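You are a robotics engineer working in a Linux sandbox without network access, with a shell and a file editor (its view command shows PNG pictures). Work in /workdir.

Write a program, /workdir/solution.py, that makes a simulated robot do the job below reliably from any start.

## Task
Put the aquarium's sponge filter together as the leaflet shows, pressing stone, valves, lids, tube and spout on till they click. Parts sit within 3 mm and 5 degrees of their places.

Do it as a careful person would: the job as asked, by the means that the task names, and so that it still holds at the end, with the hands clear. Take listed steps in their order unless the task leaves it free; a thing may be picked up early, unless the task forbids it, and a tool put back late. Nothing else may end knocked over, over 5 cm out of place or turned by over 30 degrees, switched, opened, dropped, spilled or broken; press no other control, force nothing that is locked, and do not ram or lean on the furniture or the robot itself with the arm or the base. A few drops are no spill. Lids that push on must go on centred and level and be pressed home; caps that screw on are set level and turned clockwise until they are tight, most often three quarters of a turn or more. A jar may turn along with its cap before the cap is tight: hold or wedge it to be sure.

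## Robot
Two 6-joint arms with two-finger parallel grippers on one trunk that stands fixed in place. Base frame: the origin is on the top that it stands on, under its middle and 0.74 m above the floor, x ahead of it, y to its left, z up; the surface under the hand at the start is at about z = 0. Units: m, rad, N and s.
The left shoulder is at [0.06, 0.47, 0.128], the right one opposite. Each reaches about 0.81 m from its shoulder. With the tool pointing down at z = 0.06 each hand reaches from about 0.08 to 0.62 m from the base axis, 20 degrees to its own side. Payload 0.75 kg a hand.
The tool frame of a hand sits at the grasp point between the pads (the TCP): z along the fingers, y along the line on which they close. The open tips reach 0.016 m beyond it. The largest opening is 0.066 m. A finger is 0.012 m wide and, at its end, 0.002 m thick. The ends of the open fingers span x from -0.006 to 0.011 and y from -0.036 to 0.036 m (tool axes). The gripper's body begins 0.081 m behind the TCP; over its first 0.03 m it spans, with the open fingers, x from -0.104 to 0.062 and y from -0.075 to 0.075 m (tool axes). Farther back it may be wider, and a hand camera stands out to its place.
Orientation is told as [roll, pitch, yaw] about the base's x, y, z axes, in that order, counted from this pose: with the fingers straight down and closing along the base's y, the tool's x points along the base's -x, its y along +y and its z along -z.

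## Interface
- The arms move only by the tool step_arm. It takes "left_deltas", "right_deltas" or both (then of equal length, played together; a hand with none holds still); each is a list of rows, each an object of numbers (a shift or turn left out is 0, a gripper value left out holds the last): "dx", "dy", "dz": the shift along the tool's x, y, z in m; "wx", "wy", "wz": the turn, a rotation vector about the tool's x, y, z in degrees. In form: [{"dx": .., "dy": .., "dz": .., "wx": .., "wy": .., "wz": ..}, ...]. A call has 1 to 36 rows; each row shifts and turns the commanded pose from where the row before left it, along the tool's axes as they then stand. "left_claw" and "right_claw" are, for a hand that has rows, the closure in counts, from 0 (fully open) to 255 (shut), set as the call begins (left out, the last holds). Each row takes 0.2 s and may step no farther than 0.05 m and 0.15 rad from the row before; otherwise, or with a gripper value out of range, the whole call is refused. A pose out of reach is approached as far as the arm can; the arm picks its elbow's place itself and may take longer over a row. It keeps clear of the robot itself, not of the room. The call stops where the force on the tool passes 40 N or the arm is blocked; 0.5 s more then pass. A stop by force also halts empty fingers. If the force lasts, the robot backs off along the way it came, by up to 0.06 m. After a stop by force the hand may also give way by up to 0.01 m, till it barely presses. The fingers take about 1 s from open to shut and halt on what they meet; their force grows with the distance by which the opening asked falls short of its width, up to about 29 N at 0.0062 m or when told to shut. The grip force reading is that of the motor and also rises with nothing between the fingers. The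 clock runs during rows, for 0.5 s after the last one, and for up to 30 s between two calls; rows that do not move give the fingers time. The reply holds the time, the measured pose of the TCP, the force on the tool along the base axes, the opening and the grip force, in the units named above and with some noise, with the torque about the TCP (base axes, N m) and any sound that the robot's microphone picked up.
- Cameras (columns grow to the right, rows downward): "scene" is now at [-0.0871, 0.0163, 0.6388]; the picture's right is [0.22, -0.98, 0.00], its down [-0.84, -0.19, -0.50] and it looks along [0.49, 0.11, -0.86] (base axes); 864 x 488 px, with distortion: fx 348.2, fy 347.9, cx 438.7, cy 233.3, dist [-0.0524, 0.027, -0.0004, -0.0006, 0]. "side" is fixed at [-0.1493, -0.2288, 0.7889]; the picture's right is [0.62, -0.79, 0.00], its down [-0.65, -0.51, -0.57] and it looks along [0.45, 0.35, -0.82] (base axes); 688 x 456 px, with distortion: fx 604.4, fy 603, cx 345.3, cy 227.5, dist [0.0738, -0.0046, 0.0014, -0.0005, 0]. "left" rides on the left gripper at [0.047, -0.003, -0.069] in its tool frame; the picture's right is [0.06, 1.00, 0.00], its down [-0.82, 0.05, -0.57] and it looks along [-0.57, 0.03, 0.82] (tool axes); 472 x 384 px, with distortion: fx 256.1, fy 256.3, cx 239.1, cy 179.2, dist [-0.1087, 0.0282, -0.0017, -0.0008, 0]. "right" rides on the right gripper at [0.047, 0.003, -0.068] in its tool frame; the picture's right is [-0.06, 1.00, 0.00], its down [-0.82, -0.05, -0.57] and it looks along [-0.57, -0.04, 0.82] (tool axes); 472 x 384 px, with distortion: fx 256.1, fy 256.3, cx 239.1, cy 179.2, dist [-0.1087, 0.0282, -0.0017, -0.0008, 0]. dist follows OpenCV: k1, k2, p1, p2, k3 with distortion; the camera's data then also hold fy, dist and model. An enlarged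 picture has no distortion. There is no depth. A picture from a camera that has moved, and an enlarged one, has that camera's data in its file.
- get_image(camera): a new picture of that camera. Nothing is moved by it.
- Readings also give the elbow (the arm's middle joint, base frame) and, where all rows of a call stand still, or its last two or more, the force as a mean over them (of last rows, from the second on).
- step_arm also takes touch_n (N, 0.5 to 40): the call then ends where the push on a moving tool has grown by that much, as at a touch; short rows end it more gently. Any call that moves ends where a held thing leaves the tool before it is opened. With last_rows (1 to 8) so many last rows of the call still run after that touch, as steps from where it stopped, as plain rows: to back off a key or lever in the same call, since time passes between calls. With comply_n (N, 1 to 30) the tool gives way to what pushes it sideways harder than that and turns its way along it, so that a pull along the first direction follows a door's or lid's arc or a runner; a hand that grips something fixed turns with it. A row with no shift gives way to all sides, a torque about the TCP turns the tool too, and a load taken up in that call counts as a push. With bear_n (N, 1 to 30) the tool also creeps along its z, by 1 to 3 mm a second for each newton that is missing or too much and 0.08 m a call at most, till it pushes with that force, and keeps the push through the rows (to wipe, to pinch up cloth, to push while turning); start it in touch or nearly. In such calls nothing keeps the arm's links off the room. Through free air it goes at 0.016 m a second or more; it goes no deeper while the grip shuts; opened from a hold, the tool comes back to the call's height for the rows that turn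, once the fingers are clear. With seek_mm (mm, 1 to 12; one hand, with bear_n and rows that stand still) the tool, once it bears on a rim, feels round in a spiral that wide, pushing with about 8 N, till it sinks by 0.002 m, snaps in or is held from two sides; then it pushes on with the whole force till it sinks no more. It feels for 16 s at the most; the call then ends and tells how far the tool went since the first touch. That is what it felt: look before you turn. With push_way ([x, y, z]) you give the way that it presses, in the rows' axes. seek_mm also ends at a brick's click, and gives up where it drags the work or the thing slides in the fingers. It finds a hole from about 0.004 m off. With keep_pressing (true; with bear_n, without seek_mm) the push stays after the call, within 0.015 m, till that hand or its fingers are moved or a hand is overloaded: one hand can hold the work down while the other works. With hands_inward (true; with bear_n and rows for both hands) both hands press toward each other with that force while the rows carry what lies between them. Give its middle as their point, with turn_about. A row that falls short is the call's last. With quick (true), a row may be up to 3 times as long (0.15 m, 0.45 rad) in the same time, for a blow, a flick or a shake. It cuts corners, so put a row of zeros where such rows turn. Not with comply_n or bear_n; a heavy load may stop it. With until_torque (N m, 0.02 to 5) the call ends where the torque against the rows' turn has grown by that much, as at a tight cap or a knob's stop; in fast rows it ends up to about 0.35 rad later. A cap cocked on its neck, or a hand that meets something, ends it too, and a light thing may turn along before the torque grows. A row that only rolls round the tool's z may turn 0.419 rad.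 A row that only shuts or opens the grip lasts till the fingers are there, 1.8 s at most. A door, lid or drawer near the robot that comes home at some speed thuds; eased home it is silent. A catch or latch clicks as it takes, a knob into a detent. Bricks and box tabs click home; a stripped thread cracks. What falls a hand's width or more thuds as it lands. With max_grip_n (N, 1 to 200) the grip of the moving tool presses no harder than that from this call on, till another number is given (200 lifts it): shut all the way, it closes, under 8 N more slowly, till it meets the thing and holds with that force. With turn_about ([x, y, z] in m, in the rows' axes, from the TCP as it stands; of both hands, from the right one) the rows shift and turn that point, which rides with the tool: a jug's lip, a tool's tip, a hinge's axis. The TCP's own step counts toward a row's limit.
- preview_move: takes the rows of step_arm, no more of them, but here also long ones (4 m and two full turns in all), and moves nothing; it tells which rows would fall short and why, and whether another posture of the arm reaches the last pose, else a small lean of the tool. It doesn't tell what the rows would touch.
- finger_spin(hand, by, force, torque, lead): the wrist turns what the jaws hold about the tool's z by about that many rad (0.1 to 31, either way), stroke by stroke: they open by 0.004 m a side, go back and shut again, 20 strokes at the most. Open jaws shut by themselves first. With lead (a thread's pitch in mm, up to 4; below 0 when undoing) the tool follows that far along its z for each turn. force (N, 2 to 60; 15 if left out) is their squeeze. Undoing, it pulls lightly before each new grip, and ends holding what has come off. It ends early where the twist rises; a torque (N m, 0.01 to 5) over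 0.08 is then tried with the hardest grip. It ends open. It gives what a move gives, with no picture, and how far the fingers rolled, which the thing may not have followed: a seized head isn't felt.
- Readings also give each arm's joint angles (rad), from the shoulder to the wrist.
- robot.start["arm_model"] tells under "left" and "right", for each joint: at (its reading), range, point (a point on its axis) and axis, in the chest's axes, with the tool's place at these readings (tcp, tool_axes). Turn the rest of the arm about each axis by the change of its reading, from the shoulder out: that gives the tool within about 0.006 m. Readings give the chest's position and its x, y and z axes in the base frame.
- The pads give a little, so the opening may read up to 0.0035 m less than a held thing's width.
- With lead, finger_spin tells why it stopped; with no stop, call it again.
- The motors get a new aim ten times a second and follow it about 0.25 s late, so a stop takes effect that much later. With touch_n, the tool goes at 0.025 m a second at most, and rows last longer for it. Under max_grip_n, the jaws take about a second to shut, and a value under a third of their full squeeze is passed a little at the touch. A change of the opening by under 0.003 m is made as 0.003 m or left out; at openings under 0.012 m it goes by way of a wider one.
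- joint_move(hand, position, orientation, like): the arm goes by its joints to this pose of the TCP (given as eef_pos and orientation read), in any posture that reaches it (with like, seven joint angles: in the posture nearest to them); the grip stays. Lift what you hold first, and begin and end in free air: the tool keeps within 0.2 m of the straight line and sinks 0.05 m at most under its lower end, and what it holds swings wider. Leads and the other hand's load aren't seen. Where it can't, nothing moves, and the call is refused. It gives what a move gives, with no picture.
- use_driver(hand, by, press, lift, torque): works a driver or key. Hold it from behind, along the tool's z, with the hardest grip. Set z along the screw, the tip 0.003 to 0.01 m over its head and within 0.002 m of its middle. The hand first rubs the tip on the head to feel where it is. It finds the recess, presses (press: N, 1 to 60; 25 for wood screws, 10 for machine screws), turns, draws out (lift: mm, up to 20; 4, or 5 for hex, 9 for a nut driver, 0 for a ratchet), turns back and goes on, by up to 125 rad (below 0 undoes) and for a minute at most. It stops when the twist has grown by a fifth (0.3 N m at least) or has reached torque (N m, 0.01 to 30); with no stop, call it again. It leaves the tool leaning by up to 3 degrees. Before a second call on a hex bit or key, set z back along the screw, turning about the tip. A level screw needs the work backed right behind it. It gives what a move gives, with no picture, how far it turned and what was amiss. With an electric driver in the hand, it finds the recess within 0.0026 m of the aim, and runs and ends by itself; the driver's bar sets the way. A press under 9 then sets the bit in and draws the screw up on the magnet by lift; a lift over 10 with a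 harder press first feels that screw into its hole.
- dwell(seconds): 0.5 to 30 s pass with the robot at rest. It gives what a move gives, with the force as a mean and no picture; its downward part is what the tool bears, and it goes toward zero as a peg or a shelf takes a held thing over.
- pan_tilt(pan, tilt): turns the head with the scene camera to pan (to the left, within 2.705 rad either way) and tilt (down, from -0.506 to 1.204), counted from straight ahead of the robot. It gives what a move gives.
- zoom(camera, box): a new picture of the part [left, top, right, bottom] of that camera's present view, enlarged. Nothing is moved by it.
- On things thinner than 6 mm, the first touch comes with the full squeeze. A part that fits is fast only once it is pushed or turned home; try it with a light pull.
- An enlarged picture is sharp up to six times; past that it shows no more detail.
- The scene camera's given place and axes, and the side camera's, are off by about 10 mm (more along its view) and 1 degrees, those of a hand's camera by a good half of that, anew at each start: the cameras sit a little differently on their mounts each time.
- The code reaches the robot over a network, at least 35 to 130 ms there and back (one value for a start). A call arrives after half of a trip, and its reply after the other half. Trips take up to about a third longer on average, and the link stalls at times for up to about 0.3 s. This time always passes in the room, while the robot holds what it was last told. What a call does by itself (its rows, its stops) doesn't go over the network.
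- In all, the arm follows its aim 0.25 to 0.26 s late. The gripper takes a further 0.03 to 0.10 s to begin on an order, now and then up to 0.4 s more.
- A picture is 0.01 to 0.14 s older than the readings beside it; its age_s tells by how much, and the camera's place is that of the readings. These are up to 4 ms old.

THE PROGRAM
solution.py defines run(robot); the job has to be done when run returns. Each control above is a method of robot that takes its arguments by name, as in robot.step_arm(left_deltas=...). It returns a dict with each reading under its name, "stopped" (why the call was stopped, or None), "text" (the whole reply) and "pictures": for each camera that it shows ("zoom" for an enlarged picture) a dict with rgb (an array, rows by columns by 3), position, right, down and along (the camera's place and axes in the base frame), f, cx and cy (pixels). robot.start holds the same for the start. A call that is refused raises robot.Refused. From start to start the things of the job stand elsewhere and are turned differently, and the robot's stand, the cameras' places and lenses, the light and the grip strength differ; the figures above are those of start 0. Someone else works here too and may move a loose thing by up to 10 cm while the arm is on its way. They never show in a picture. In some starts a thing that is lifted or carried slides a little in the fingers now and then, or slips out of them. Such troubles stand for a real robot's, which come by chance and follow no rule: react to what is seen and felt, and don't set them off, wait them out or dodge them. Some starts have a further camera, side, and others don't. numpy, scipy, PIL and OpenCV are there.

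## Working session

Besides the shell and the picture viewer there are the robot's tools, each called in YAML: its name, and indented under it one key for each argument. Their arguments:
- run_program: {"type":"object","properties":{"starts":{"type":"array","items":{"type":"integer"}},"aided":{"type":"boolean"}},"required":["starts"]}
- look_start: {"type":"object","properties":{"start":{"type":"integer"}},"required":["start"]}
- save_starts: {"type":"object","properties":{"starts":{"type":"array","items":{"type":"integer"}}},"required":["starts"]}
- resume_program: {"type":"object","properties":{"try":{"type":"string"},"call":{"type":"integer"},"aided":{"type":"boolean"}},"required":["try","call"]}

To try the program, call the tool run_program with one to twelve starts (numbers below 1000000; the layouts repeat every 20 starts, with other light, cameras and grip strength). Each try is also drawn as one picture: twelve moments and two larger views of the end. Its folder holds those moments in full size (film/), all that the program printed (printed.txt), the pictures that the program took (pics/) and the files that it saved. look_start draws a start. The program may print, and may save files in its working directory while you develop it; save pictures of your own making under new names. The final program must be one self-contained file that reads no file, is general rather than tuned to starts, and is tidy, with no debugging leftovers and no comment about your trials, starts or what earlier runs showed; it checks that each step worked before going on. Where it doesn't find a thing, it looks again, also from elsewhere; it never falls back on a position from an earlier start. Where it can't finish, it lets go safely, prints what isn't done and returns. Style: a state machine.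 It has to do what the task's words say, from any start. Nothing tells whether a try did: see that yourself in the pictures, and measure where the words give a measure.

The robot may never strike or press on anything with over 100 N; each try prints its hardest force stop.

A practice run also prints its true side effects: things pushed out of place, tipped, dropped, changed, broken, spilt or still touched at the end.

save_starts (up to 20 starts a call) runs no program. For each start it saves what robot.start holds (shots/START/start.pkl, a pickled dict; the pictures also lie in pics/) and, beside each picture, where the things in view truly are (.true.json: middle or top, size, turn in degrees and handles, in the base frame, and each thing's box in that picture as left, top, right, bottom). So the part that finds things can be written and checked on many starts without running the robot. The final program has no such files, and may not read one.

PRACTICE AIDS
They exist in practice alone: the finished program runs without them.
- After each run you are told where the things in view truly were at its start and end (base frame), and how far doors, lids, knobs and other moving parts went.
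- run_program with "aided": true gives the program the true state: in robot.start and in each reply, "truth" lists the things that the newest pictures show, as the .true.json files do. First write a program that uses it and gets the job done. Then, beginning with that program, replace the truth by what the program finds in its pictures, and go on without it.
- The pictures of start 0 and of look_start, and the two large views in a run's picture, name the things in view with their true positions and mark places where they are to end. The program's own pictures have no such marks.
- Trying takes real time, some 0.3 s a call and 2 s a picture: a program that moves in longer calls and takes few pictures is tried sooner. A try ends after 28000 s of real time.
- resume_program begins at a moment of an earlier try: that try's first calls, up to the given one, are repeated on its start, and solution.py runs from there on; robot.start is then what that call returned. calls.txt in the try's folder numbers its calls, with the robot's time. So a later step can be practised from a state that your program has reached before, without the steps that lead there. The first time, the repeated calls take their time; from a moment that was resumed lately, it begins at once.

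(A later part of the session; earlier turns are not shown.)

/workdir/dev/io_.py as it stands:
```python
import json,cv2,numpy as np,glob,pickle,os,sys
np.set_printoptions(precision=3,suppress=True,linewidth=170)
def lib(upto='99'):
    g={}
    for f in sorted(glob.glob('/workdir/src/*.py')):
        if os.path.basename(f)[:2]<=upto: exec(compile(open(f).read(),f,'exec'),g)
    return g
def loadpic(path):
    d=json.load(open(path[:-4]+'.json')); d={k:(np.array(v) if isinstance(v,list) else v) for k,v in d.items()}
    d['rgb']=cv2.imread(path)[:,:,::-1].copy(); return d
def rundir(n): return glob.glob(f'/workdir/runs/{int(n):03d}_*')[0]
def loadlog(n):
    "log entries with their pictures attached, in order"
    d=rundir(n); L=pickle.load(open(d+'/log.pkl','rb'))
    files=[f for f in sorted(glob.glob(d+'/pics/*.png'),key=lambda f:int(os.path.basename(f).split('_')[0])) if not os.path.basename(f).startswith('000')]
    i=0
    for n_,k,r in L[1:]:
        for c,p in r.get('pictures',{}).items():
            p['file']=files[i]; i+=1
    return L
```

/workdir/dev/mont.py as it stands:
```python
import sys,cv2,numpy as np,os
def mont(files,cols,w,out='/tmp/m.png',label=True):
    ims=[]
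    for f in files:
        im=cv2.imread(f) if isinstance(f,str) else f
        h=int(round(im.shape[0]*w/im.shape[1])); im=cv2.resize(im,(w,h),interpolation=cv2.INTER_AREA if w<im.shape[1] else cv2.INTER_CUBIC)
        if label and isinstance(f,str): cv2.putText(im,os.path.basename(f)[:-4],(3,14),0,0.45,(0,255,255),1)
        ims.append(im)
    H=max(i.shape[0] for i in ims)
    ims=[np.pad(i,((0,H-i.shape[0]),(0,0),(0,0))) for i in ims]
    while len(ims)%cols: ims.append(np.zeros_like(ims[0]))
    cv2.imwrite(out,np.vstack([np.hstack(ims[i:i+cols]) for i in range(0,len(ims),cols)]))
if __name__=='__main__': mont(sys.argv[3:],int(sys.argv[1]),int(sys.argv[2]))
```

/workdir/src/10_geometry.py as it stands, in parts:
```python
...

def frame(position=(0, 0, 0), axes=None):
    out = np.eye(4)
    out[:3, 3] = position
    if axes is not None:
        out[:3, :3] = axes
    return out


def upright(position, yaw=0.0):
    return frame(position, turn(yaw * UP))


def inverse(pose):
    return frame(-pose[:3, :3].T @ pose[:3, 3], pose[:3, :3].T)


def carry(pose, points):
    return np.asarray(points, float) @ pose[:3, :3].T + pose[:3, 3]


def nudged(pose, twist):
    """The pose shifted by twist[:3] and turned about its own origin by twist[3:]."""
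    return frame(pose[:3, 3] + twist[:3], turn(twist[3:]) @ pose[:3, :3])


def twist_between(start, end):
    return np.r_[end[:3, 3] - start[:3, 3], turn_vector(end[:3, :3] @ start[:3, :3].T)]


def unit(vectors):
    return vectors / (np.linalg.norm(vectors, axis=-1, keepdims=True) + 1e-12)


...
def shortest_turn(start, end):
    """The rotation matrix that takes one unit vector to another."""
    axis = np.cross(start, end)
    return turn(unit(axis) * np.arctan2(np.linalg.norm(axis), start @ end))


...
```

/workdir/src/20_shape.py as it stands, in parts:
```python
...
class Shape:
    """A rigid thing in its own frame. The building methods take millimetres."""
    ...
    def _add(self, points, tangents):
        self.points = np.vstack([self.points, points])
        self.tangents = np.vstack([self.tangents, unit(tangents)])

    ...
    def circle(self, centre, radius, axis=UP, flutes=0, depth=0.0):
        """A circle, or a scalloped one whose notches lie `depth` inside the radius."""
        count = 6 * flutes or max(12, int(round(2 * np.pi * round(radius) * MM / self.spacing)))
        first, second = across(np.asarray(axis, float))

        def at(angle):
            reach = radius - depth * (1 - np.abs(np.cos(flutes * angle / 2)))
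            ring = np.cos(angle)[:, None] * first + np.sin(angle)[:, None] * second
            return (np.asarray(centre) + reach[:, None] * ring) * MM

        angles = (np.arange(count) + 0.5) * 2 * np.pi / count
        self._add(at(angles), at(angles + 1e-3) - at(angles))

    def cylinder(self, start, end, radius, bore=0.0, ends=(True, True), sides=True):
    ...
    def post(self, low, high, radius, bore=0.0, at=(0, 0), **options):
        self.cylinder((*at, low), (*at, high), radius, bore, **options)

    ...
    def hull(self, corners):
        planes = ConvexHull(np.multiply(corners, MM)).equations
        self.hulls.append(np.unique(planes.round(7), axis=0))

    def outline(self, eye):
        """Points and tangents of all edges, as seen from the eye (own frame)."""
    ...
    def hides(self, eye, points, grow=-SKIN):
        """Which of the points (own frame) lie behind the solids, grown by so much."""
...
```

View /tmp/g.png

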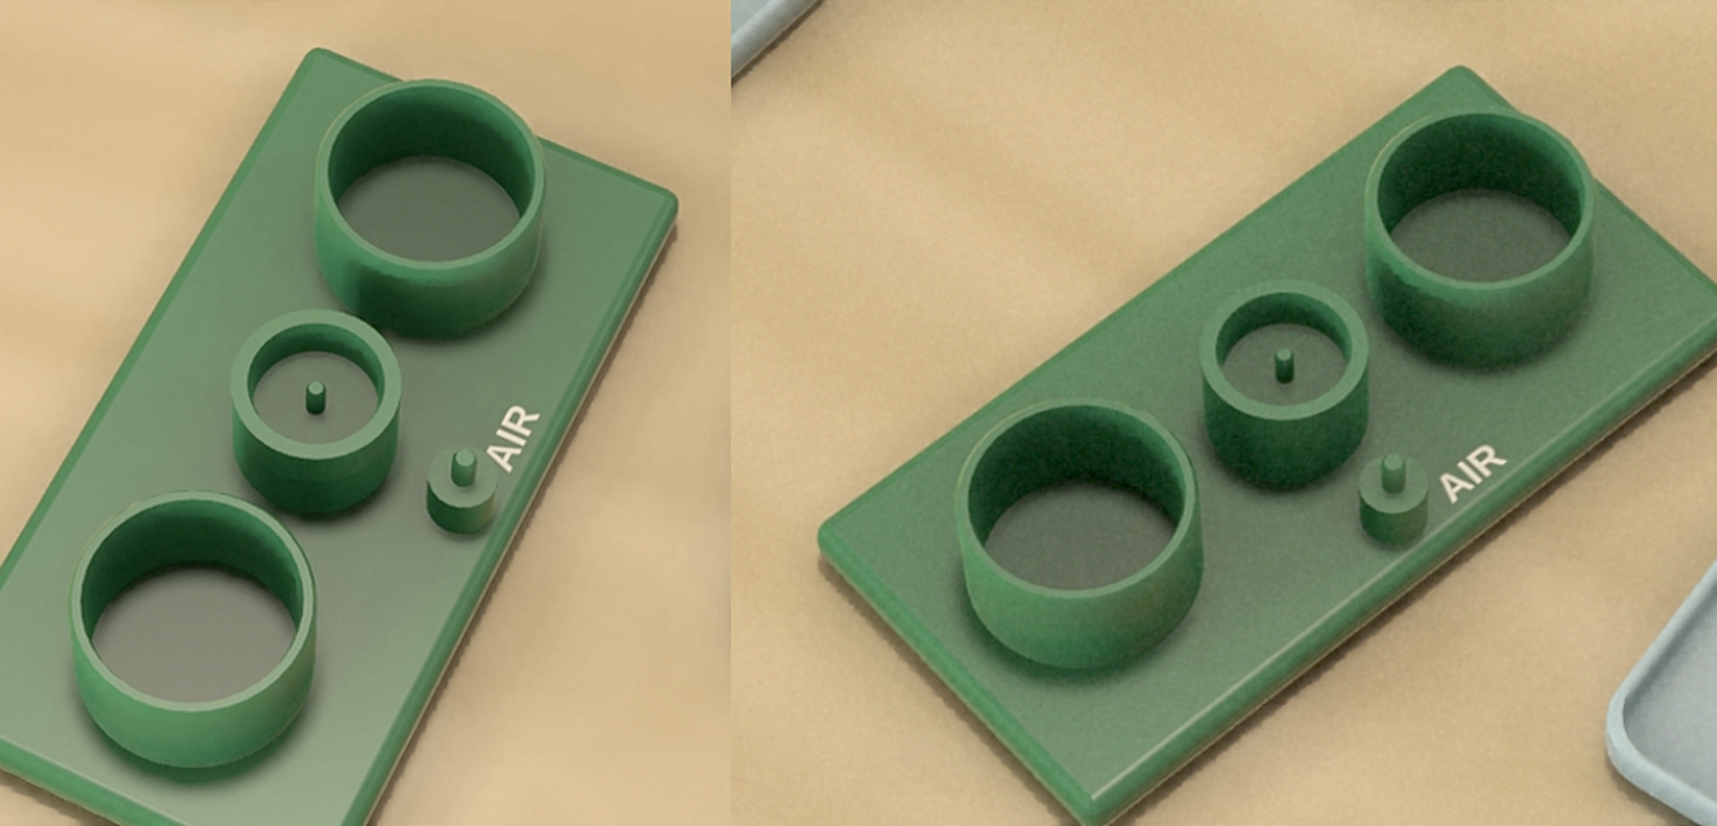

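```bash
cd /workdir; cat > src/30_picture.py <<'E'


# ---------------------------------------------------------------------------
# Pictures, and fitting a shape's edges to them
# ---------------------------------------------------------------------------

class Picture:
    """An undistorted picture and the pose of its camera."""

    BINS = 8
    CHANNELS = np.array([[0.3, 0.4, 0.3], [1.0, -1.0, 0.0], [0.35, 0.35, -0.7]], np.float32)

    def __init__(self, data):
        self.rgb = np.ascontiguousarray(data["rgb"])
        self.size = np.array(self.rgb.shape[1::-1])
        self.focal = float(data["f"])
        self.centre = np.array([data["cx"], data["cy"]], float)
        axes = np.array([data["right"], data["down"], data["along"]], float).T
        self.pose = frame(data["position"], Rotation.from_matrix(axes).as_matrix())
        self.features = cv2.transform(self.rgb.astype(np.float32), self.CHANNELS)
        self._cache = {}

    @property
    def eye(self):
        return self.pose[:3, 3]

    def project(self, points):
        """Pixels and depths of the points."""
        local = (np.asarray(points, float) - self.eye) @ self.pose[:3, :3]
        depth = np.maximum(local[..., 2], 1e-3)
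        return self.centre + self.focal * local[..., :2] / depth[..., None], depth

    def rays(self, pixels):
        flat = (np.asarray(pixels, float) - self.centre) / self.focal
        return unit(np.concatenate([flat, np.ones_like(flat[..., :1])], axis=-1) @ self.pose[:3, :3].T)

    def on_level(self, pixels, height):
        rays = self.rays(pixels)
        return self.eye + rays * ((height - self.eye[2]) / rays[..., 2:])

    def contains(self, pixels, margin=3):
        return ((pixels >= margin) & (pixels <= self.size - 1 - margin)).all(axis=-1)

    def smoothed(self, blur):
        """The blurred colour channels, and the slope that the grain alone gives them."""
        if ("smooth", blur) not in self._cache:
            smooth = cv2.GaussianBlur(self.features, (0, 0), blur)
            slope = np.linalg.norm(smooth[::3, 2::3] - smooth[::3, :-2:3], axis=2) / 2
            self._cache["smooth", blur] = smooth, np.percentile(slope, 40) + 0.15 / blur
        return self._cache["smooth", blur]

    def edge_maps(self, shrink):
        """For each direction of the normal, how much of an edge lies near each (coarse) pixel."""
        if ("edges", shrink) not in self._cache:
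            smooth, grain = self.smoothed(1.0 if shrink < 3 else 2.0)
            gx = cv2.Sobel(smooth, cv2.CV_32F, 1, 0, scale=0.125)
            gy = cv2.Sobel(smooth, cv2.CV_32F, 0, 1, scale=0.125)
            xx, xy, yy = (gx * gx).sum(2), (gx * gy).sum(2), (gy * gy).sum(2)
            heading = 0.5 * np.arctan2(2 * xy, xx - yy)
            strength = (xx + yy) / (xx + yy + (5 * grain) ** 2)
            maps = []
            for index in range(self.BINS):
                fine = strength * np.cos(heading - np.float32(index * np.pi / self.BINS)) ** 8
                fine = cv2.blur(cv2.dilate(fine, np.ones((shrink | 1,) * 2, np.uint8)), (shrink | 1,) * 2)
                maps.append(fine[::shrink, ::shrink])
            self._cache["edges", shrink] = np.array(maps)
        return self._cache["edges", shrink]

    def edge_peaks(self, pixels, normals, reach, blur):
        """Offsets (pixels) and strengths (0 to 1) of the edges met along each normal."""
        smooth, grain = self.smoothed(blur)
        pitch = blur / 2
        steps = np.arange(-int(reach / pitch) - 3, int(reach / pitch) + 4) * pitch
        tangents = normals[:, ::-1] * [-1, 1]
        profile = 0
        for aside in (-1.5, 0, 1.5):
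            spots = (pixels + aside * tangents)[:, None] + steps[:, None] * normals[:, None]
            profile = profile + cv2.remap(smooth, spots.astype(np.float32), None, cv2.INTER_LINEAR,
                                          borderMode=cv2.BORDER_REPLICATE)
        slope = np.linalg.norm(profile[:, 2:] - profile[:, :-2], axis=2) / (6 * pitch)
        before, middle, after = slope[:, :-2], slope[:, 1:-1], slope[:, 2:]
        bend = np.minimum(before - 2 * middle + after, -1e-6)
        offsets = steps[2:-2] + pitch * np.clip(0.5 * (before - after) / bend, -0.5, 0.5)
        peak = (middle > before) & (middle >= after)
        return offsets, peak * middle ** 2 / (middle ** 2 + (4 * grain) ** 2)


class EdgeSamples:
    """The visible edge points of a posed shape in one picture."""

    def __init__(self, shape, pose, picture, blockers=()):
        own_eye = carry(inverse(pose), picture.eye)
        points, tangents = shape.outline(own_eye)
        world = carry(pose, points)
        pixels, depth = picture.project(world)
        keep = picture.contains(pixels) & (depth > 0.015)
        keep[keep] = ~shape.hides(own_eye, points[keep])
        keep[keep] = ~blocked(blockers, picture.eye, world[keep])
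        ahead = picture.project(world + 1e-4 * tangents @ pose[:3, :3].T)[0] - pixels
        keep &= np.linalg.norm(ahead, axis=1) > 1.5e-5 * picture.focal / depth
        self.picture, self.kept = picture, keep
        self.world, self.pixels, self.depth = world[keep], pixels[keep], depth[keep]
        self.normals = unit(ahead[keep])[:, ::-1] * [-1, 1]
        self.scale = picture.focal / self.depth
        lean = -((self.pixels - picture.centre) * self.normals).sum(axis=1) / picture.focal
        self.push = np.c_[self.normals, lean] @ picture.pose[:3, :3].T
        self.jacobian = np.c_[self.push, np.cross(self.world - pose[:3, 3], self.push)]

    def __len__(self):
        return len(self.pixels)

    def peaks(self, reach):
        """Edges near each point: offsets (metres at the point's depth) and strengths."""
        span = reach * np.median(self.scale)
        blur = 1.0 if span < 10 else 2.0
        offsets, strengths = self.picture.edge_peaks(self.pixels, self.normals, span, blur)
        best = np.argsort(-strengths, axis=1)[:, :5]
        return (np.take_along_axis(offsets, best, 1) / self.scale[:, None],
                np.take_along_axis(strengths, best, 1))


def blocked(blockers, eye, points):
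    """Which points are hidden by any of the (shape, pose, margin) blockers."""
    hidden = np.zeros(len(points), bool)
    for shape, pose, margin in blockers:
        back = inverse(pose)
        hidden |= shape.hides(carry(back, eye), carry(back, points), margin)
    return hidden


class Fit:
    """A pose, its covariance, and the share of the visible edges that the pictures bear out."""

    def __init__(self, pose, covariance, support=0.0, count=0, surprise=0.0):
        self.pose, self.covariance = pose, covariance
        self.support, self.count, self.surprise = support, count, surprise

    @property
    def merit(self):
        return self.support - self.surprise / (4.0 * max(self.count, 30))


def match_edges(offsets, strengths, expected, width):
    """The most credible edge for each point: its offset and its weight."""
    credit = strengths * np.exp(-0.5 * ((offsets - expected[:, None]) / width[:, None]) ** 2)
    best = credit.argmax(axis=1)[:, None]
    return np.take_along_axis(offsets, best, 1)[:, 0], np.take_along_axis(credit, best, 1)[:, 0]


def refine(shape, pose, prior, spread, pictures, blockers=(), widths=(1.2, 0.7, 0.4, 0.25, 0.2)):
    """Move the pose till the shape's edges lie on the pictures' edges.

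    `prior` and `spread` are the pose expected and its covariance; `widths` are the
    distances (mm) over which edges attract, from pass to pass.
    """
    firmness = np.linalg.inv(spread)
    fit = Fit(pose, spread)
    for width in widths:
        parts = [s for s in (EdgeSamples(shape, pose, p, blockers) for p in pictures) if len(s) > 3]
        if not parts:
            return Fit(pose, spread)
        ranges = [np.maximum(width * MM, 0.8 / s.scale) for s in parts]
        found = [s.peaks(3 * np.median(r)) for s, r in zip(parts, ranges)]
        offsets, strengths = np.vstack([f[0] for f in found]), np.vstack([f[1] for f in found])
        jacobian, ranges = np.vstack([s.jacobian for s in parts]), np.concatenate(ranges)
        moved, step = twist_between(prior, pose), np.zeros(6)
        for _ in range(6):
            seen, credit = match_edges(offsets, strengths, jacobian @ step, ranges)
            weighted = jacobian.T * (credit / (2 * ranges) ** 2)
            information = weighted @ jacobian + firmness
            step = np.linalg.solve(information, weighted @ seen - firmness @ moved)
        pose = nudged(pose, step)
        moved = twist_between(prior, pose)
        fit = Fit(pose, np.linalg.inv(information), credit.mean(), len(credit), moved @ firmness @ moved)
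    return fit


def shift_scores(maps, layers, pixels, radius):
    """The mean of maps[layer] at the pixels, for each shift within the radius."""
    size = 2 * radius + 1
    padded = np.pad(maps, ((0, 0), (radius, radius), (radius, radius)))
    columns, rows = np.clip(np.round(pixels).astype(int), 0, np.array(maps.shape[:0:-1]) - 1).T
    total = np.zeros((size, size), np.float32)
    for layer, row, column in zip(layers, rows, columns):
        total += padded[layer, row:row + size, column:column + size]
    return total / max(len(rows), 1)


def summits(scores, count, apart):
    """Rows and columns of the highest separate peaks."""
    peak = scores >= cv2.dilate(scores, np.ones((2 * apart + 1,) * 2, np.uint8))
    rows, columns = np.nonzero(peak & (scores > 0))
    order = np.argsort(-scores[rows, columns])[:count]
    return list(zip(rows[order], columns[order]))


def slide(shape, poses, picture, blockers, reach, count=3, grain=1.0 * MM):
    """Swing each pose about the camera to where its edges match; the best few results."""
    results = []
    for pose in poses:
        samples = EdgeSamples(shape, pose, picture, blockers)
        if len(samples) < 10:
            continue
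        scale = np.median(samples.scale)
        shrink = int(np.clip(round(grain * scale), 1, 6))
        radius = max(2, int(reach * scale / shrink))
        heading = np.arctan2(samples.normals[:, 1], samples.normals[:, 0])
        layers = np.round(heading / np.pi * Picture.BINS).astype(int) % Picture.BINS
        scores = shift_scores(picture.edge_maps(shrink), layers, samples.pixels / shrink, radius)
        middle = samples.pixels.mean(axis=0)
        for row, column in summits(scores, count, 2):
            shift = (np.array([column, row]) - radius) * shrink
            swing = shortest_turn(picture.rays(middle), picture.rays(middle + shift))
            about_eye = frame(picture.eye - swing @ picture.eye, swing)
            results.append((scores[row, column], about_eye @ pose))
    results.sort(key=lambda result: -result[0])
    return [pose for _, pose in results[:count]]
E
cat > dev/shapefit.py <<'E'
from io_ import *
g=lib('39'); globals().update(g)
def draw(pic,items,blockers=(),zoom=1,gamma=0.7):
    im=(255*(pic.rgb[:,:,::-1]/255.)**gamma).astype(np.uint8)
    if zoom!=1: im=cv2.resize(im,None,fx=zoom,fy=zoom,interpolation=cv2.INTER_CUBIC)
    for shape,pose in items:
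        s=EdgeSamples(shape,pose,pic,blockers)
        if len(s)<4: continue
        w=np.maximum(0.25*MM,0.8/s.scale)
        o,st=s.peaks(3*np.median(w)); seen,cr=match_edges(o,st,np.zeros(len(s)),w)
        for p,c in zip(s.pixels,cr):
            cv2.circle(im,tuple(np.round(((p+0.5)*zoom-0.5)*16).astype(int)),14,(0,255,255) if c>0.3 else (255,0,255),-1,cv2.LINE_AA,4)
    return im
def bundle(make,par,sig,views,widths=(1.5,1.2,1,0.7,0.5,0.4,0.3,0.25,0.2,0.2),verbose=True):
    """views: list of dict(pose,prior,spread,pics,blockers)"""
    names=[k for k in par if sig.get(k,0)>0]; p0=dict(par); par=dict(par)
    for width in widths:
        sh=make(**par); alt=[make(**{**par,k:par[k]+1e-4}) for k in names]
        n=len(names); N=n+6*len(views); blocks=[]
        for vi,v in enumerate(views):
            for pic in v['pics']:
                s=EdgeSamples(sh,v['pose'],pic,v.get('blockers',()))
                if len(s)<4: continue
                eye=carry(inverse(v['pose']),pic.eye); P=sh.outline(eye)[0]
                J=np.zeros((len(s),N))
                for j,a in enumerate(alt):
                    Q=a.outline(eye)[0]
                    if len(Q)==len(P): J[:,j]=((((Q-P)[s.kept]/1e-4)@v['pose'][:3,:3].T)*s.push).sum(1)
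                J[:,n+6*vi:n+6*vi+6]=s.jacobian
                w=np.maximum(width*MM,0.8/s.scale)
                blocks.append((J,*s.peaks(3*np.median(w)),w,np.full(len(s),vi)))
        J,O,S,W,V=[np.concatenate(b) for b in zip(*blocks)]
        Pm=np.zeros((N,N)); mv=np.zeros(N)
        for j,k in enumerate(names): Pm[j,j]=1/sig[k]**2; mv[j]=par[k]-p0[k]
        for vi,v in enumerate(views):
            sl=slice(n+6*vi,n+6*vi+6); Pm[sl,sl]=np.linalg.inv(v['spread']); mv[sl]=twist_between(v['prior'],v['pose'])
        step=np.zeros(N)
        for _ in range(6):
            seen,cr=match_edges(O,S,J@step,W); w=J.T*(cr/(2*W)**2); I=w@J+Pm
            step=np.linalg.solve(I,w@seen-Pm@mv)
        for j,k in enumerate(names): par[k]+=step[j]
        for vi,v in enumerate(views): v['pose']=nudged(v['pose'],step[n+6*vi:n+6*vi+6]); v['support']=cr[V==vi].mean() if (V==vi).any() else 0
    sd=np.sqrt(np.diag(np.linalg.inv(I)))
    if verbose:
        print('  '.join(f'{k}={par[k]:.2f}±{sd[j]:.2f}' for j,k in enumerate(names)))
        print('support',np.round([v['support'] for v in views],2))
    return par
def diagcov(t,r): return np.diag(np.r_[np.ones(3)*t*MM,np.ones(3)*r*DEG]**2)
def locate(sh,prior,pics,blockers=(),reach=0.03,t=10,r=4,n=6):
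    c=[]
    for sc in(0.94,0.97,1,1.03,1.06):
        p=prior.copy(); p[:3,3]=pics[0].eye+(p[:3,3]-pics[0].eye)*sc; c.append(p)
    fits=[refine(sh,p,prior,diagcov(t,r),pics,blockers,widths=(2,1.5,1.2,0.8,0.5,0.3)) for p in slide(sh,c,pics[0],blockers,reach,n,1.5*MM)]
    return max(fits,key=lambda f:f.merit)
E
cat > dev/fit_foot.py <<'E'
from shapefit import *
from mont import mont
def make(cx,cy,ro,ri,ch,ph,sy,sro,sri,sh,sf,nr,nh,by,br,bh,pr,pt,rho,cf,L=90,W=45):
    s=Shape(2.5)
    a,b=L-rho,W-rho
    for z in(rho,ph-rho):
        for sg in(-1,1):
            s.cylinder((-a,sg*b,z),(a,sg*b,z),rho,ends=(0,0)); s.cylinder((sg*a,-b,z),(sg*a,b,z),rho,ends=(0,0))
    s.hull([(x*(a+rho*e[0]),y*(b+rho*e[1]),ph/2+z*(ph/2-rho+rho*e[2])) for x in(-1,1) for y in(-1,1) for z in(-1,1) for e in np.eye(3)])
    for x in(-cx,cx): s.post(ph,ch,ro,ri,at=(x,cy)); s.circle((x,cy,cf),ri)
    s.post(ph,sh,sro,sri,at=(0,sy)); s.post(ph,sf,sri,at=(0,sy),ends=(0,1),sides=False); s.post(sf,nh,nr,at=(0,sy))
    s.post(ph,bh,br,at=(0,by)); s.post(bh,pt,pr,at=(0,by))
    return s
par=dict(cx=48,cy=0,ro=23.5,ri=21,ch=38,ph=10,sy=0,sro=16.5,sri=13.5,sh=34,sf=22,nr=2,nh=30,by=-33,br=7,bh=24,pr=2.2,pt=32,rho=3,cf=10.2)
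if __name__=='__main__':
    P='/workdir/runs/004_start0/pics/%03d_zoom.png'
    prior=upright((0.22,0.1,0),-10*DEG); views=[]
    for ids in((6,),(12,),(23,24),(31,32),(39,40),(47,48),(55,56)):
        pics=[Picture(loadpic(P%i)) for i in ids]
        f=locate(make(**par),prior,pics)
        views.append(dict(pose=f.pose,prior=prior,spread=diagcov(15,4),pics=pics))
    sig={k:2 for k in par}
    par=bundle(make,par,sig,views,widths=(2,2,2,1.5,1.5,1.2,1,0.7,0.5,0.4,0.3,0.25,0.2,0.2))
    for v in views: d=twist_between(prior,v['pose']); print(d[:3]/MM,d[3:]/DEG)
    mont([draw(views[i]['pics'][j],[(make(**par),views[i]['pose'])])[:,o:o+472] for i,j,o in((0,0,200),(1,0,100),(2,0,0),(3,1,0),(4,1,0),(5,1,0))],3,600)
E
cd dev; time python3 fit_foot.py
```

```text
cx=53.51±0.04  cy=-0.93±0.05  ro=23.30±0.03  ri=21.29±0.03  ch=37.85±0.20  ph=11.21±0.25  sy=-0.96±0.05  sro=16.50±2.00  sri=13.50±0.03  sh=35.59±0.21  sf=24.40±0.22  nr=1.41±0.04  nh=33.63±0.23  by=-33.55±0.05  br=6.95±0.04  bh=23.01±0.22  pr=2.35±0.04  pt=32.13±0.29  rho=5.21±0.18  cf=10.20±2.00
support [0.68 0.63 0.61 0.47 0.54 0.58 0.58]
[-5.942  9.083  6.547] [-0.778 -0.055  0.575]
[ 0.162 -5.658 15.319] [-0.813  0.682  0.6  ]
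[22.932 -3.519 -3.157] [ 0.84  -6.403 -3.583]
[17.22  -5.449 -8.22 ] [ 0.203 -7.032 -2.81 ]
[ 5.852 -9.722  1.835] [ 0.887 -5.854 -4.495]
[19.348  3.092 -4.367] [ 1.821 -5.938 -3.257]
[15.911  3.328 -6.085] [ 1.76  -5.849 -3.353]
real	0m10.154s
user	0m11.586s
sys	0m0.287s
```

View /tmp/m.png

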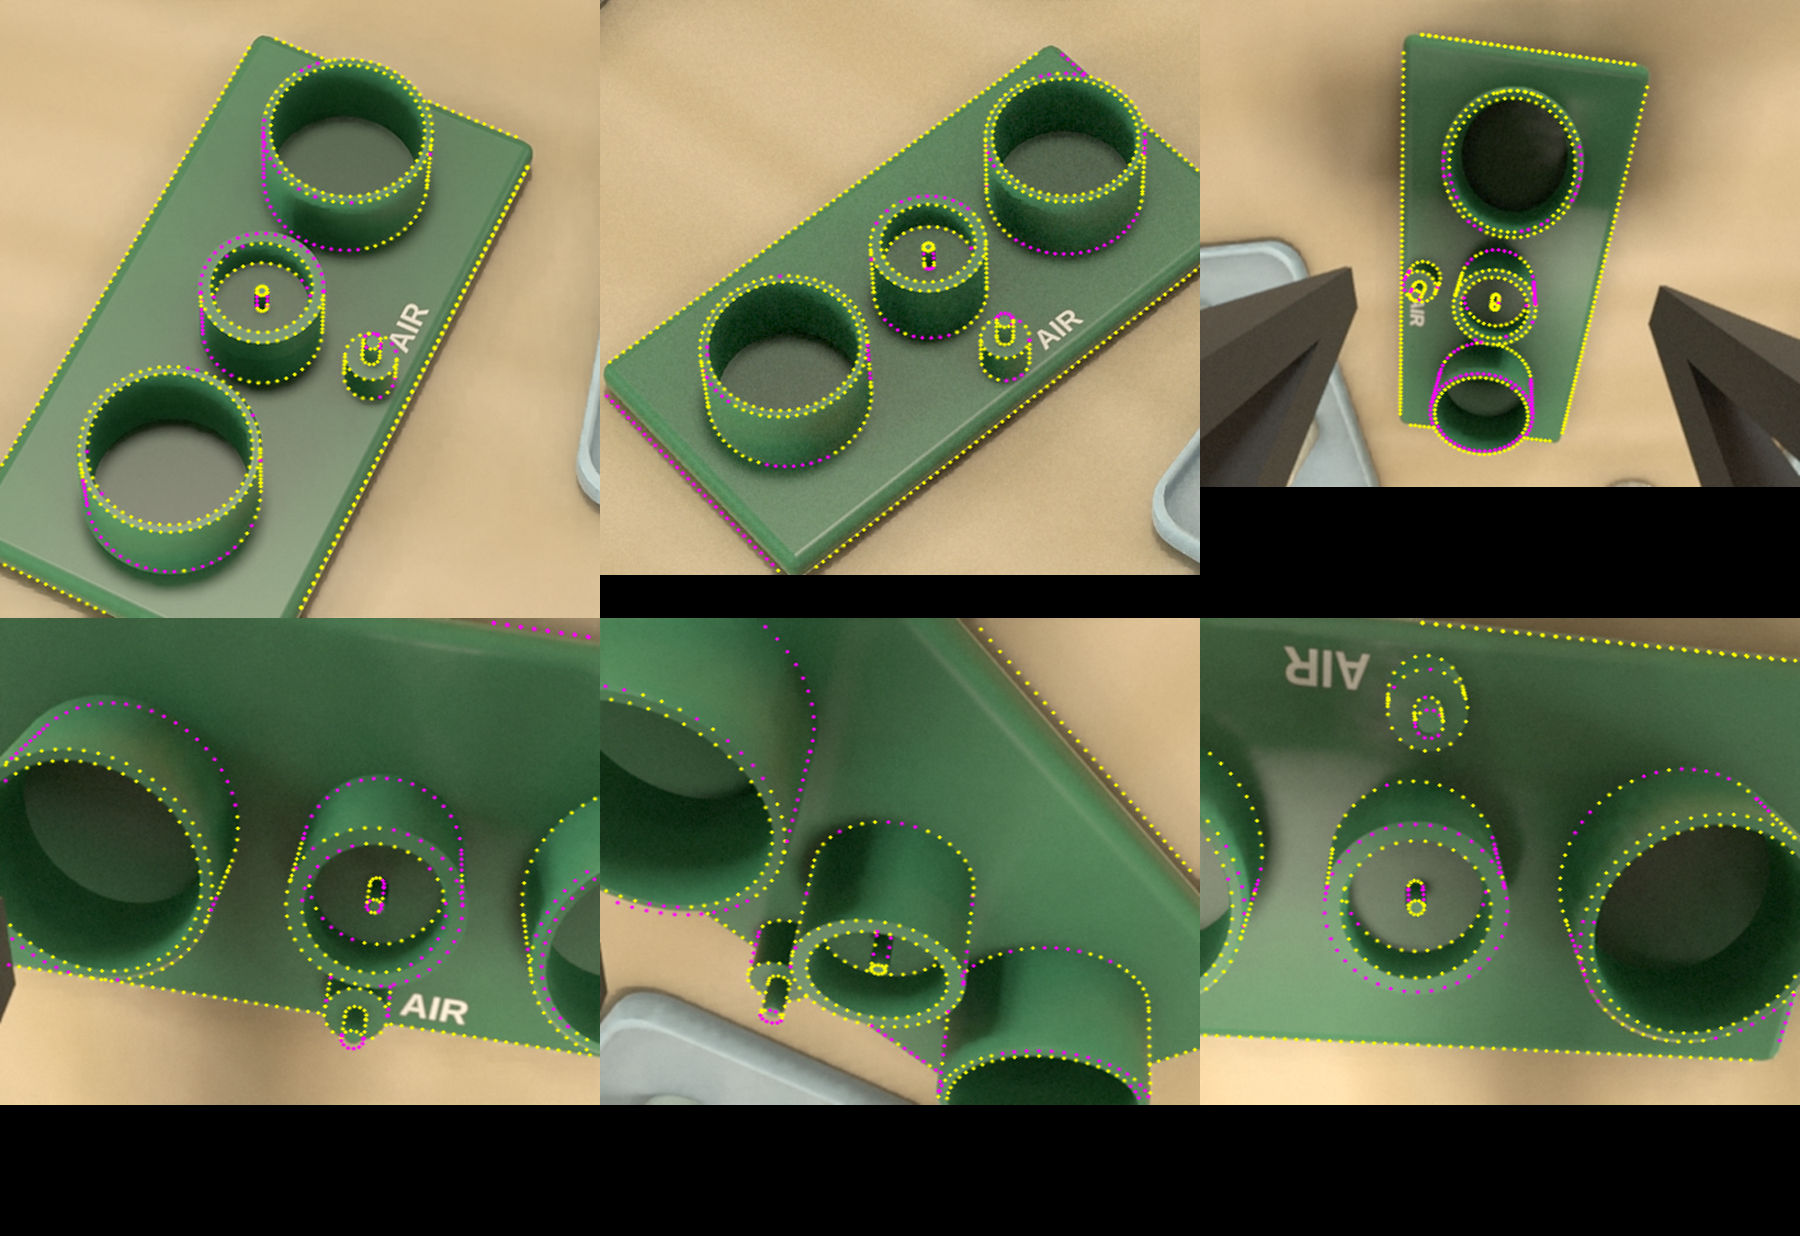

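```bash
cd /workdir/dev; sed -i 's/count = 6 \* flutes or max(12, int(round(2 \* np.pi \* round(radius) \* MM \/ self.spacing)))/count = 6 * flutes or max(12, int(2 * np.pi * radius * MM \/ self.spacing))/' ../src/20_shape.py
sed -i 's/^par=dict.*/par=dict(cx=54,cy=0,ro=23.5,ri=21.5,ch=38,ph=12,sy=0,sro=16.6,sri=13.5,sh=36,sf=25,nr=1.5,nh=33,by=-33,br=7,bh=23,pr=2.3,pt=31,rho=3.2,cf=12.2)/; s/s.circle((x,cy,cf),ri)/s.circle((x,cy,ph+0.05),ri)/; s/widths=(2,2,2,1.5,1.5,1.2,1,0.7,0.5,0.4,0.3,0.25,0.2,0.2)/widths=(1,0.7,0.5,0.4,0.3,0.25,0.2,0.2,0.15,0.15)/' fit_foot.py
sed -i 's/    sig={k:2 for k in par}/    sig={k:2 for k in par}; sig.update(cx=0,cy=0,cf=0,ch=0,L=2,W=2); par.update(L=90,W=45)/' fit_foot.py
python3 fit_foot.py; P=../runs/004_start0/pics; python3 - <<'E'
import cv2,numpy as np
from mont import mont
P='/workdir/runs/004_start0/pics/%03d_zoom.png'
G=lambda im:(255*(im/255.)**0.65).astype(np.uint8)
mont([G(cv2.imread(P%i)) for i in (7,8,9,10)],2,864,label=False)
E
```

```text
ro=23.79±0.02  ri=21.35±0.02  ph=11.19±0.11  sy=-0.09±0.03  sro=17.03±0.02  sri=13.66±0.03  sh=35.83±0.06  sf=24.24±0.14  nr=1.40±0.04  nh=33.84±0.12  by=-33.22±0.05  br=7.00±0.03  bh=23.77±0.13  pr=2.44±0.04  pt=32.75±0.21  rho=3.19±0.12  L=90.04±0.07  W=44.89±0.03
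support [0.73 0.67 0.61 0.59 0.48 0.6  0.59]
[-6.202  8.786  5.96 ] [-0.202  0.706  0.722]
[8.253 0.56  0.026] [-0.053 -0.237  0.226]
[23.302 -3.632 -4.145] [ 2.065 -6.283 -3.507]
[17.167 -5.288 -8.334] [ 2.225 -6.218 -3.566]
[  5.863 -10.306   1.185] [ 1.925 -5.54  -4.903]
[19.377  3.04  -5.75 ] [ 2.244 -5.927 -3.174]
[15.886  3.428 -7.639] [ 2.272 -5.873 -3.34 ]
```

View /tmp/m.png

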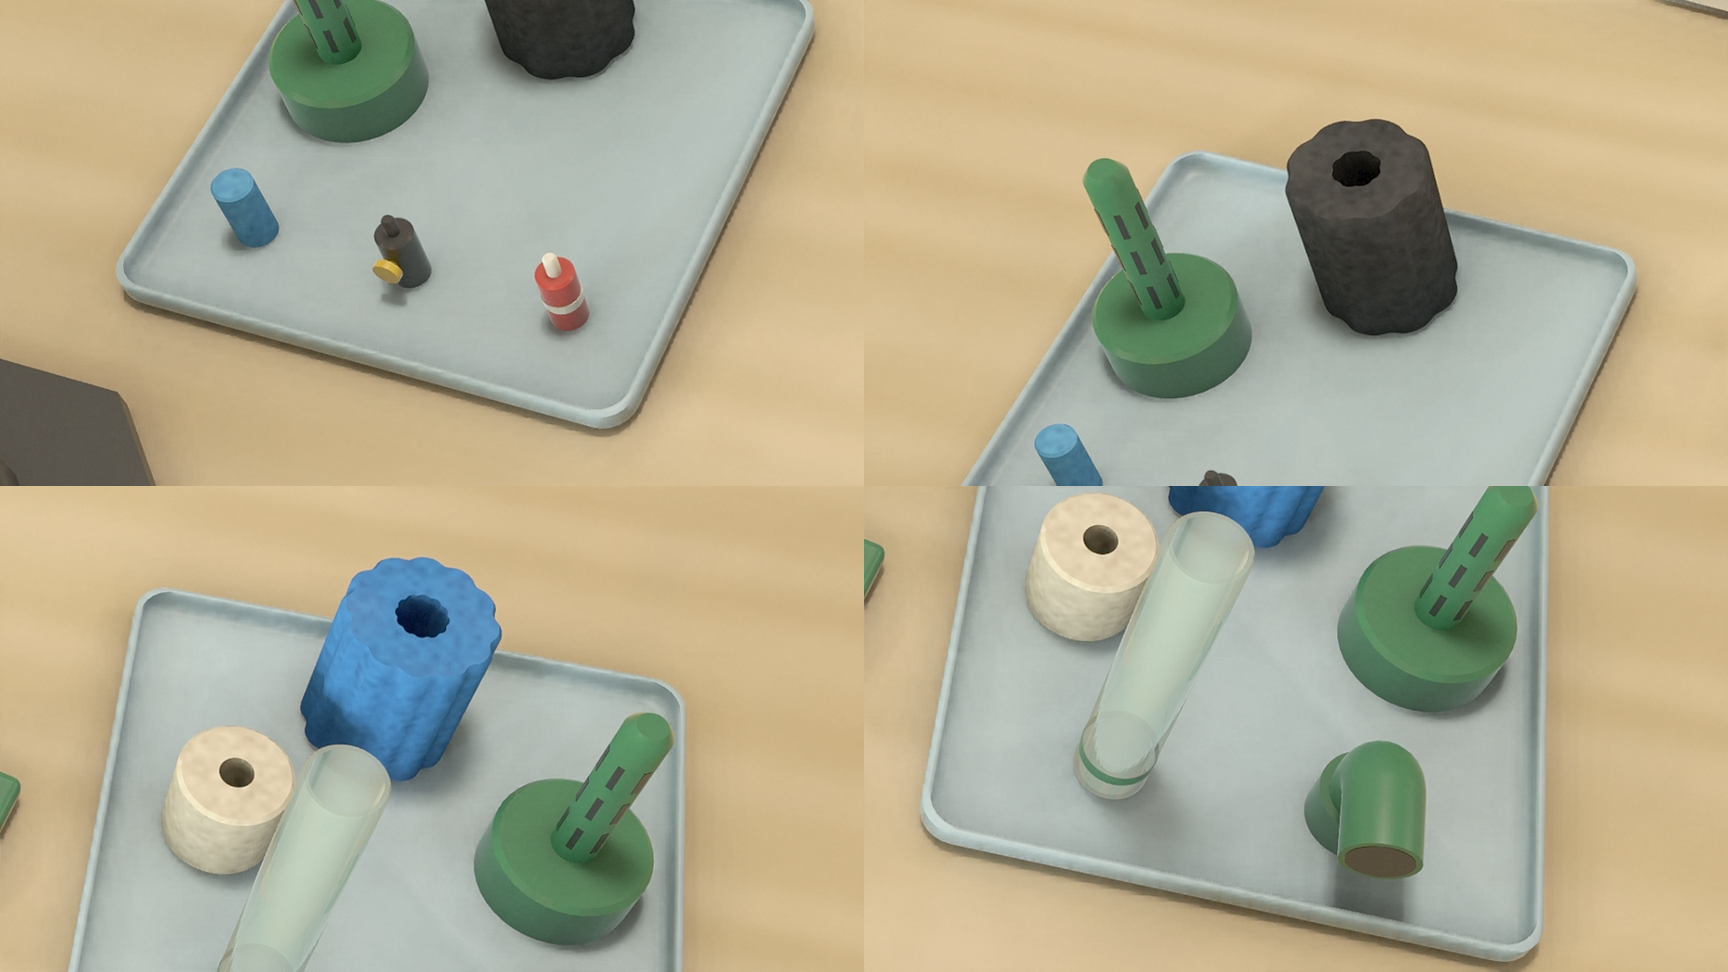

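```bash
cd /workdir/dev; python3 - <<'E'
import re
s=open('shapefit.py').read()
s=s.replace("""            for pic in v['pics']:
""","""            for pic in v['pics']:
                if hasattr(pic,'extra'):
                    sh=make(**par,**pic.extra); alt=[make(**{**par,k:par[k]+1e-4},**pic.extra) for k in names]
""").replace("sh=make(**par); alt=[make(**{**par,k:par[k]+1e-4}) for k in names]","if not hasattr(views[0]['pics'][0],'extra'): sh=make(**par); alt=[make(**{**par,k:par[k]+1e-4}) for k in names]")
s+='''
def undist(d):
    K=np.array([[d['f'],0,d['cx']],[0,d['fy'],d['cy']],[0,0,1]]); K2=K.copy(); K2[1,1]=d['f']
    e=dict(d); e['rgb']=cv2.undistort(d['rgb'],K,np.array(d['dist']),None,K2); return e
def toolpose(r,h): return frame(r[h+'_eef_pos'],Rotation.from_euler('xyz',r[h+'_orientation']).as_matrix()@TOOL_DOWN)
'''
open('shapefit.py','w').write(s)
E
cat > fit_finger.py <<'E'
from shapefit import *
from mont import mont
def make(xa,ya,za,xb,yb,zb,yc,xd,yd,xe,ye,gap):
    s=Shape(1.0)
    for sg in(-1,1):
        P=lambda x,y,z:np.array((x,sg*(gap/2+y),z))
        A,B,C,D,E=P(xa,ya,za),P(xb,yb,zb),P(xa,yc,za),P(xd,yd,-8),P(xe,ye,-20)
        for a,b,n in((A,B,10),(A,C,2),(C,D,26),(B,E,30)):
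            t=(np.arange(n)[:,None]+0.5)/n; s._add((a+t*(b-a))*MM,np.tile(b-a,(n,1)))
    return s
par=dict(xa=5,ya=0,za=16,xb=-4,yb=0,zb=16,yc=1.5,xd=10,yd=17,xe=-10,ye=2)
L=loadlog(4); views={}
last=None;seq=False
for n,k,r in L:
    if 'left_claw' in k: seq=True
    if 'left_eef_pos' in r: last=r
    if seq and n in('zoom','get_image') and last['left_finger_gap']>0.01:
        h=k['camera']; d=loadpic(list(r['pictures'].values())[0]['file'])
        pic=Picture(undist(d) if 'dist' in d else d); pic.pose=inverse(toolpose(last,h))@pic.pose; pic.extra=dict(gap=last[h+'_finger_gap']*1000)
        views.setdefault(h,dict(pose=np.eye(4),prior=np.eye(4),spread=diagcov(4,0.5),pics=[]))['pics'].append(pic)
views=list(views.values())
for v in views:
    print(v['pics'][0].pose)
    p=v['pics'][3]; v['pose']=slide(make(**par,**p.extra),[np.eye(4)],p,(),0.012,1)[0]
par=bundle(make,par,{k:4 for k in par},views,widths=(3,3,2,2,2,1.5,1.5,1,1,0.7,0.5,0.4,0.3,0.25,0.2,0.2))
for v in views: d=twist_between(np.eye(4),v['pose']); print(d[:3]/MM,d[3:]/DEG)
for s in range(20):
    r=pickle.load(open(f'../shots/{s}/start.pkl','rb'))
    for h in('left','right'):
        pic=Picture(undist(r['pictures'][h])); pic.pose=inverse(toolpose(r,h))@pic.pose; pic.extra=dict(gap=r[h+'_finger_gap']*1000)
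        sh=make(**par,**pic.extra); c=[]
        for sc in(0.9,0.95,1,1.05,1.1):
            c.append(frame(pic.eye*(1-sc)))
        f=max([refine(sh,p,np.eye(4),diagcov(5,1),[pic],widths=(2,1.5,1,0.7,0.5,0.3)) for p in slide(sh,c,pic,(),0.015,5)],key=lambda f:f.merit)
        views.append(dict(pose=f.pose,prior=np.eye(4),spread=diagcov(4,0.5),pics=[pic]))
par=bundle(make,par,{k:4 for k in par},views,widths=(0.5,0.4,0.3,0.25,0.2,0.2,0.2,0.2))
D=np.array([twist_between(np.eye(4),v['pose']) for v in views[2:]])/np.r_[[MM]*3,[DEG]*3]
print(D.mean(0),D.std(0),np.abs(D).max(0)); print(D[:8])
mont([draw(v['pics'][j],[(make(**par,**v['pics'][j].extra),v['pose'])]) for v in views[:2] for j in(0,1,5,7)],4,472)
E
python3 fit_finger.py
```

```text
[[ 0.059 -0.816 -0.575  0.048]
 [ 0.998  0.049  0.034 -0.003]
 [ 0.    -0.576  0.818 -0.068]
 [ 0.     0.     0.     1.   ]]
[[-0.062 -0.816 -0.575  0.047]
 [ 0.998 -0.05  -0.035  0.003]
 [-0.    -0.576  0.818 -0.07 ]
 [ 0.     0.     0.     1.   ]]
xa=6.77±1.65  ya=0.09±0.11  za=16.67±1.94  xb=-3.03±1.65  yb=-0.06±0.07  zb=16.18±1.92  yc=1.72±0.19  xd=11.13±1.70  yd=13.83±1.08  xe=-16.42±1.78  ye=3.69±0.22
support [0.82 0.94]
[-2.385  0.944  1.635] [-0.058 -0.249  0.357]
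[-0.153  1.311  0.405] [ 0.173  0.308 -0.714]
xa=8.95±0.60  ya=0.10±0.08  za=15.84±0.64  xb=-0.83±0.60  yb=-0.04±0.06  zb=15.49±0.62  yc=1.81±0.14  xd=13.59±0.61  yd=12.59±0.45  xe=-13.84±0.65  ye=3.58±0.11
support [0.81 0.94 0.97 0.98 0.99 0.97 0.99 0.99 0.97 0.98 0.98 0.97 0.94 0.97 0.99 0.97 0.52 0.95 0.93 0.97 0.97 0.98 0.96 0.98 0.98 0.92 0.66 0.97 0.61 0.98 0.99 0.59 0.96
 0.96 0.96 0.98 0.97 0.97 0.98 0.98 0.97 0.98]
[ 0.415  0.81  -0.156  0.001 -0.002 -0.024] [5.126 4.545 5.862 0.253 0.185 0.454] [13.053 11.533  9.995  0.685  0.517  1.192]
[[-5.649  0.23   2.24  -0.034 -0.069  0.411]
 [-2.226  1.144  1.452  0.296  0.285 -0.577]
 [-2.666 -4.91   5.492  0.04   0.033  0.09 ]
 [-0.509 -0.57   1.607 -0.257 -0.336 -0.092]
 [ 3.828 -2.467 -8.146  0.119 -0.008 -0.062]
 [ 1.527 -7.996  0.915 -0.386 -0.032  0.355]
 [-3.545 -2.952  8.858 -0.136  0.163  0.179]
 [-5.035  1.581  7.09   0.045 -0.008 -0.64 ]]
```

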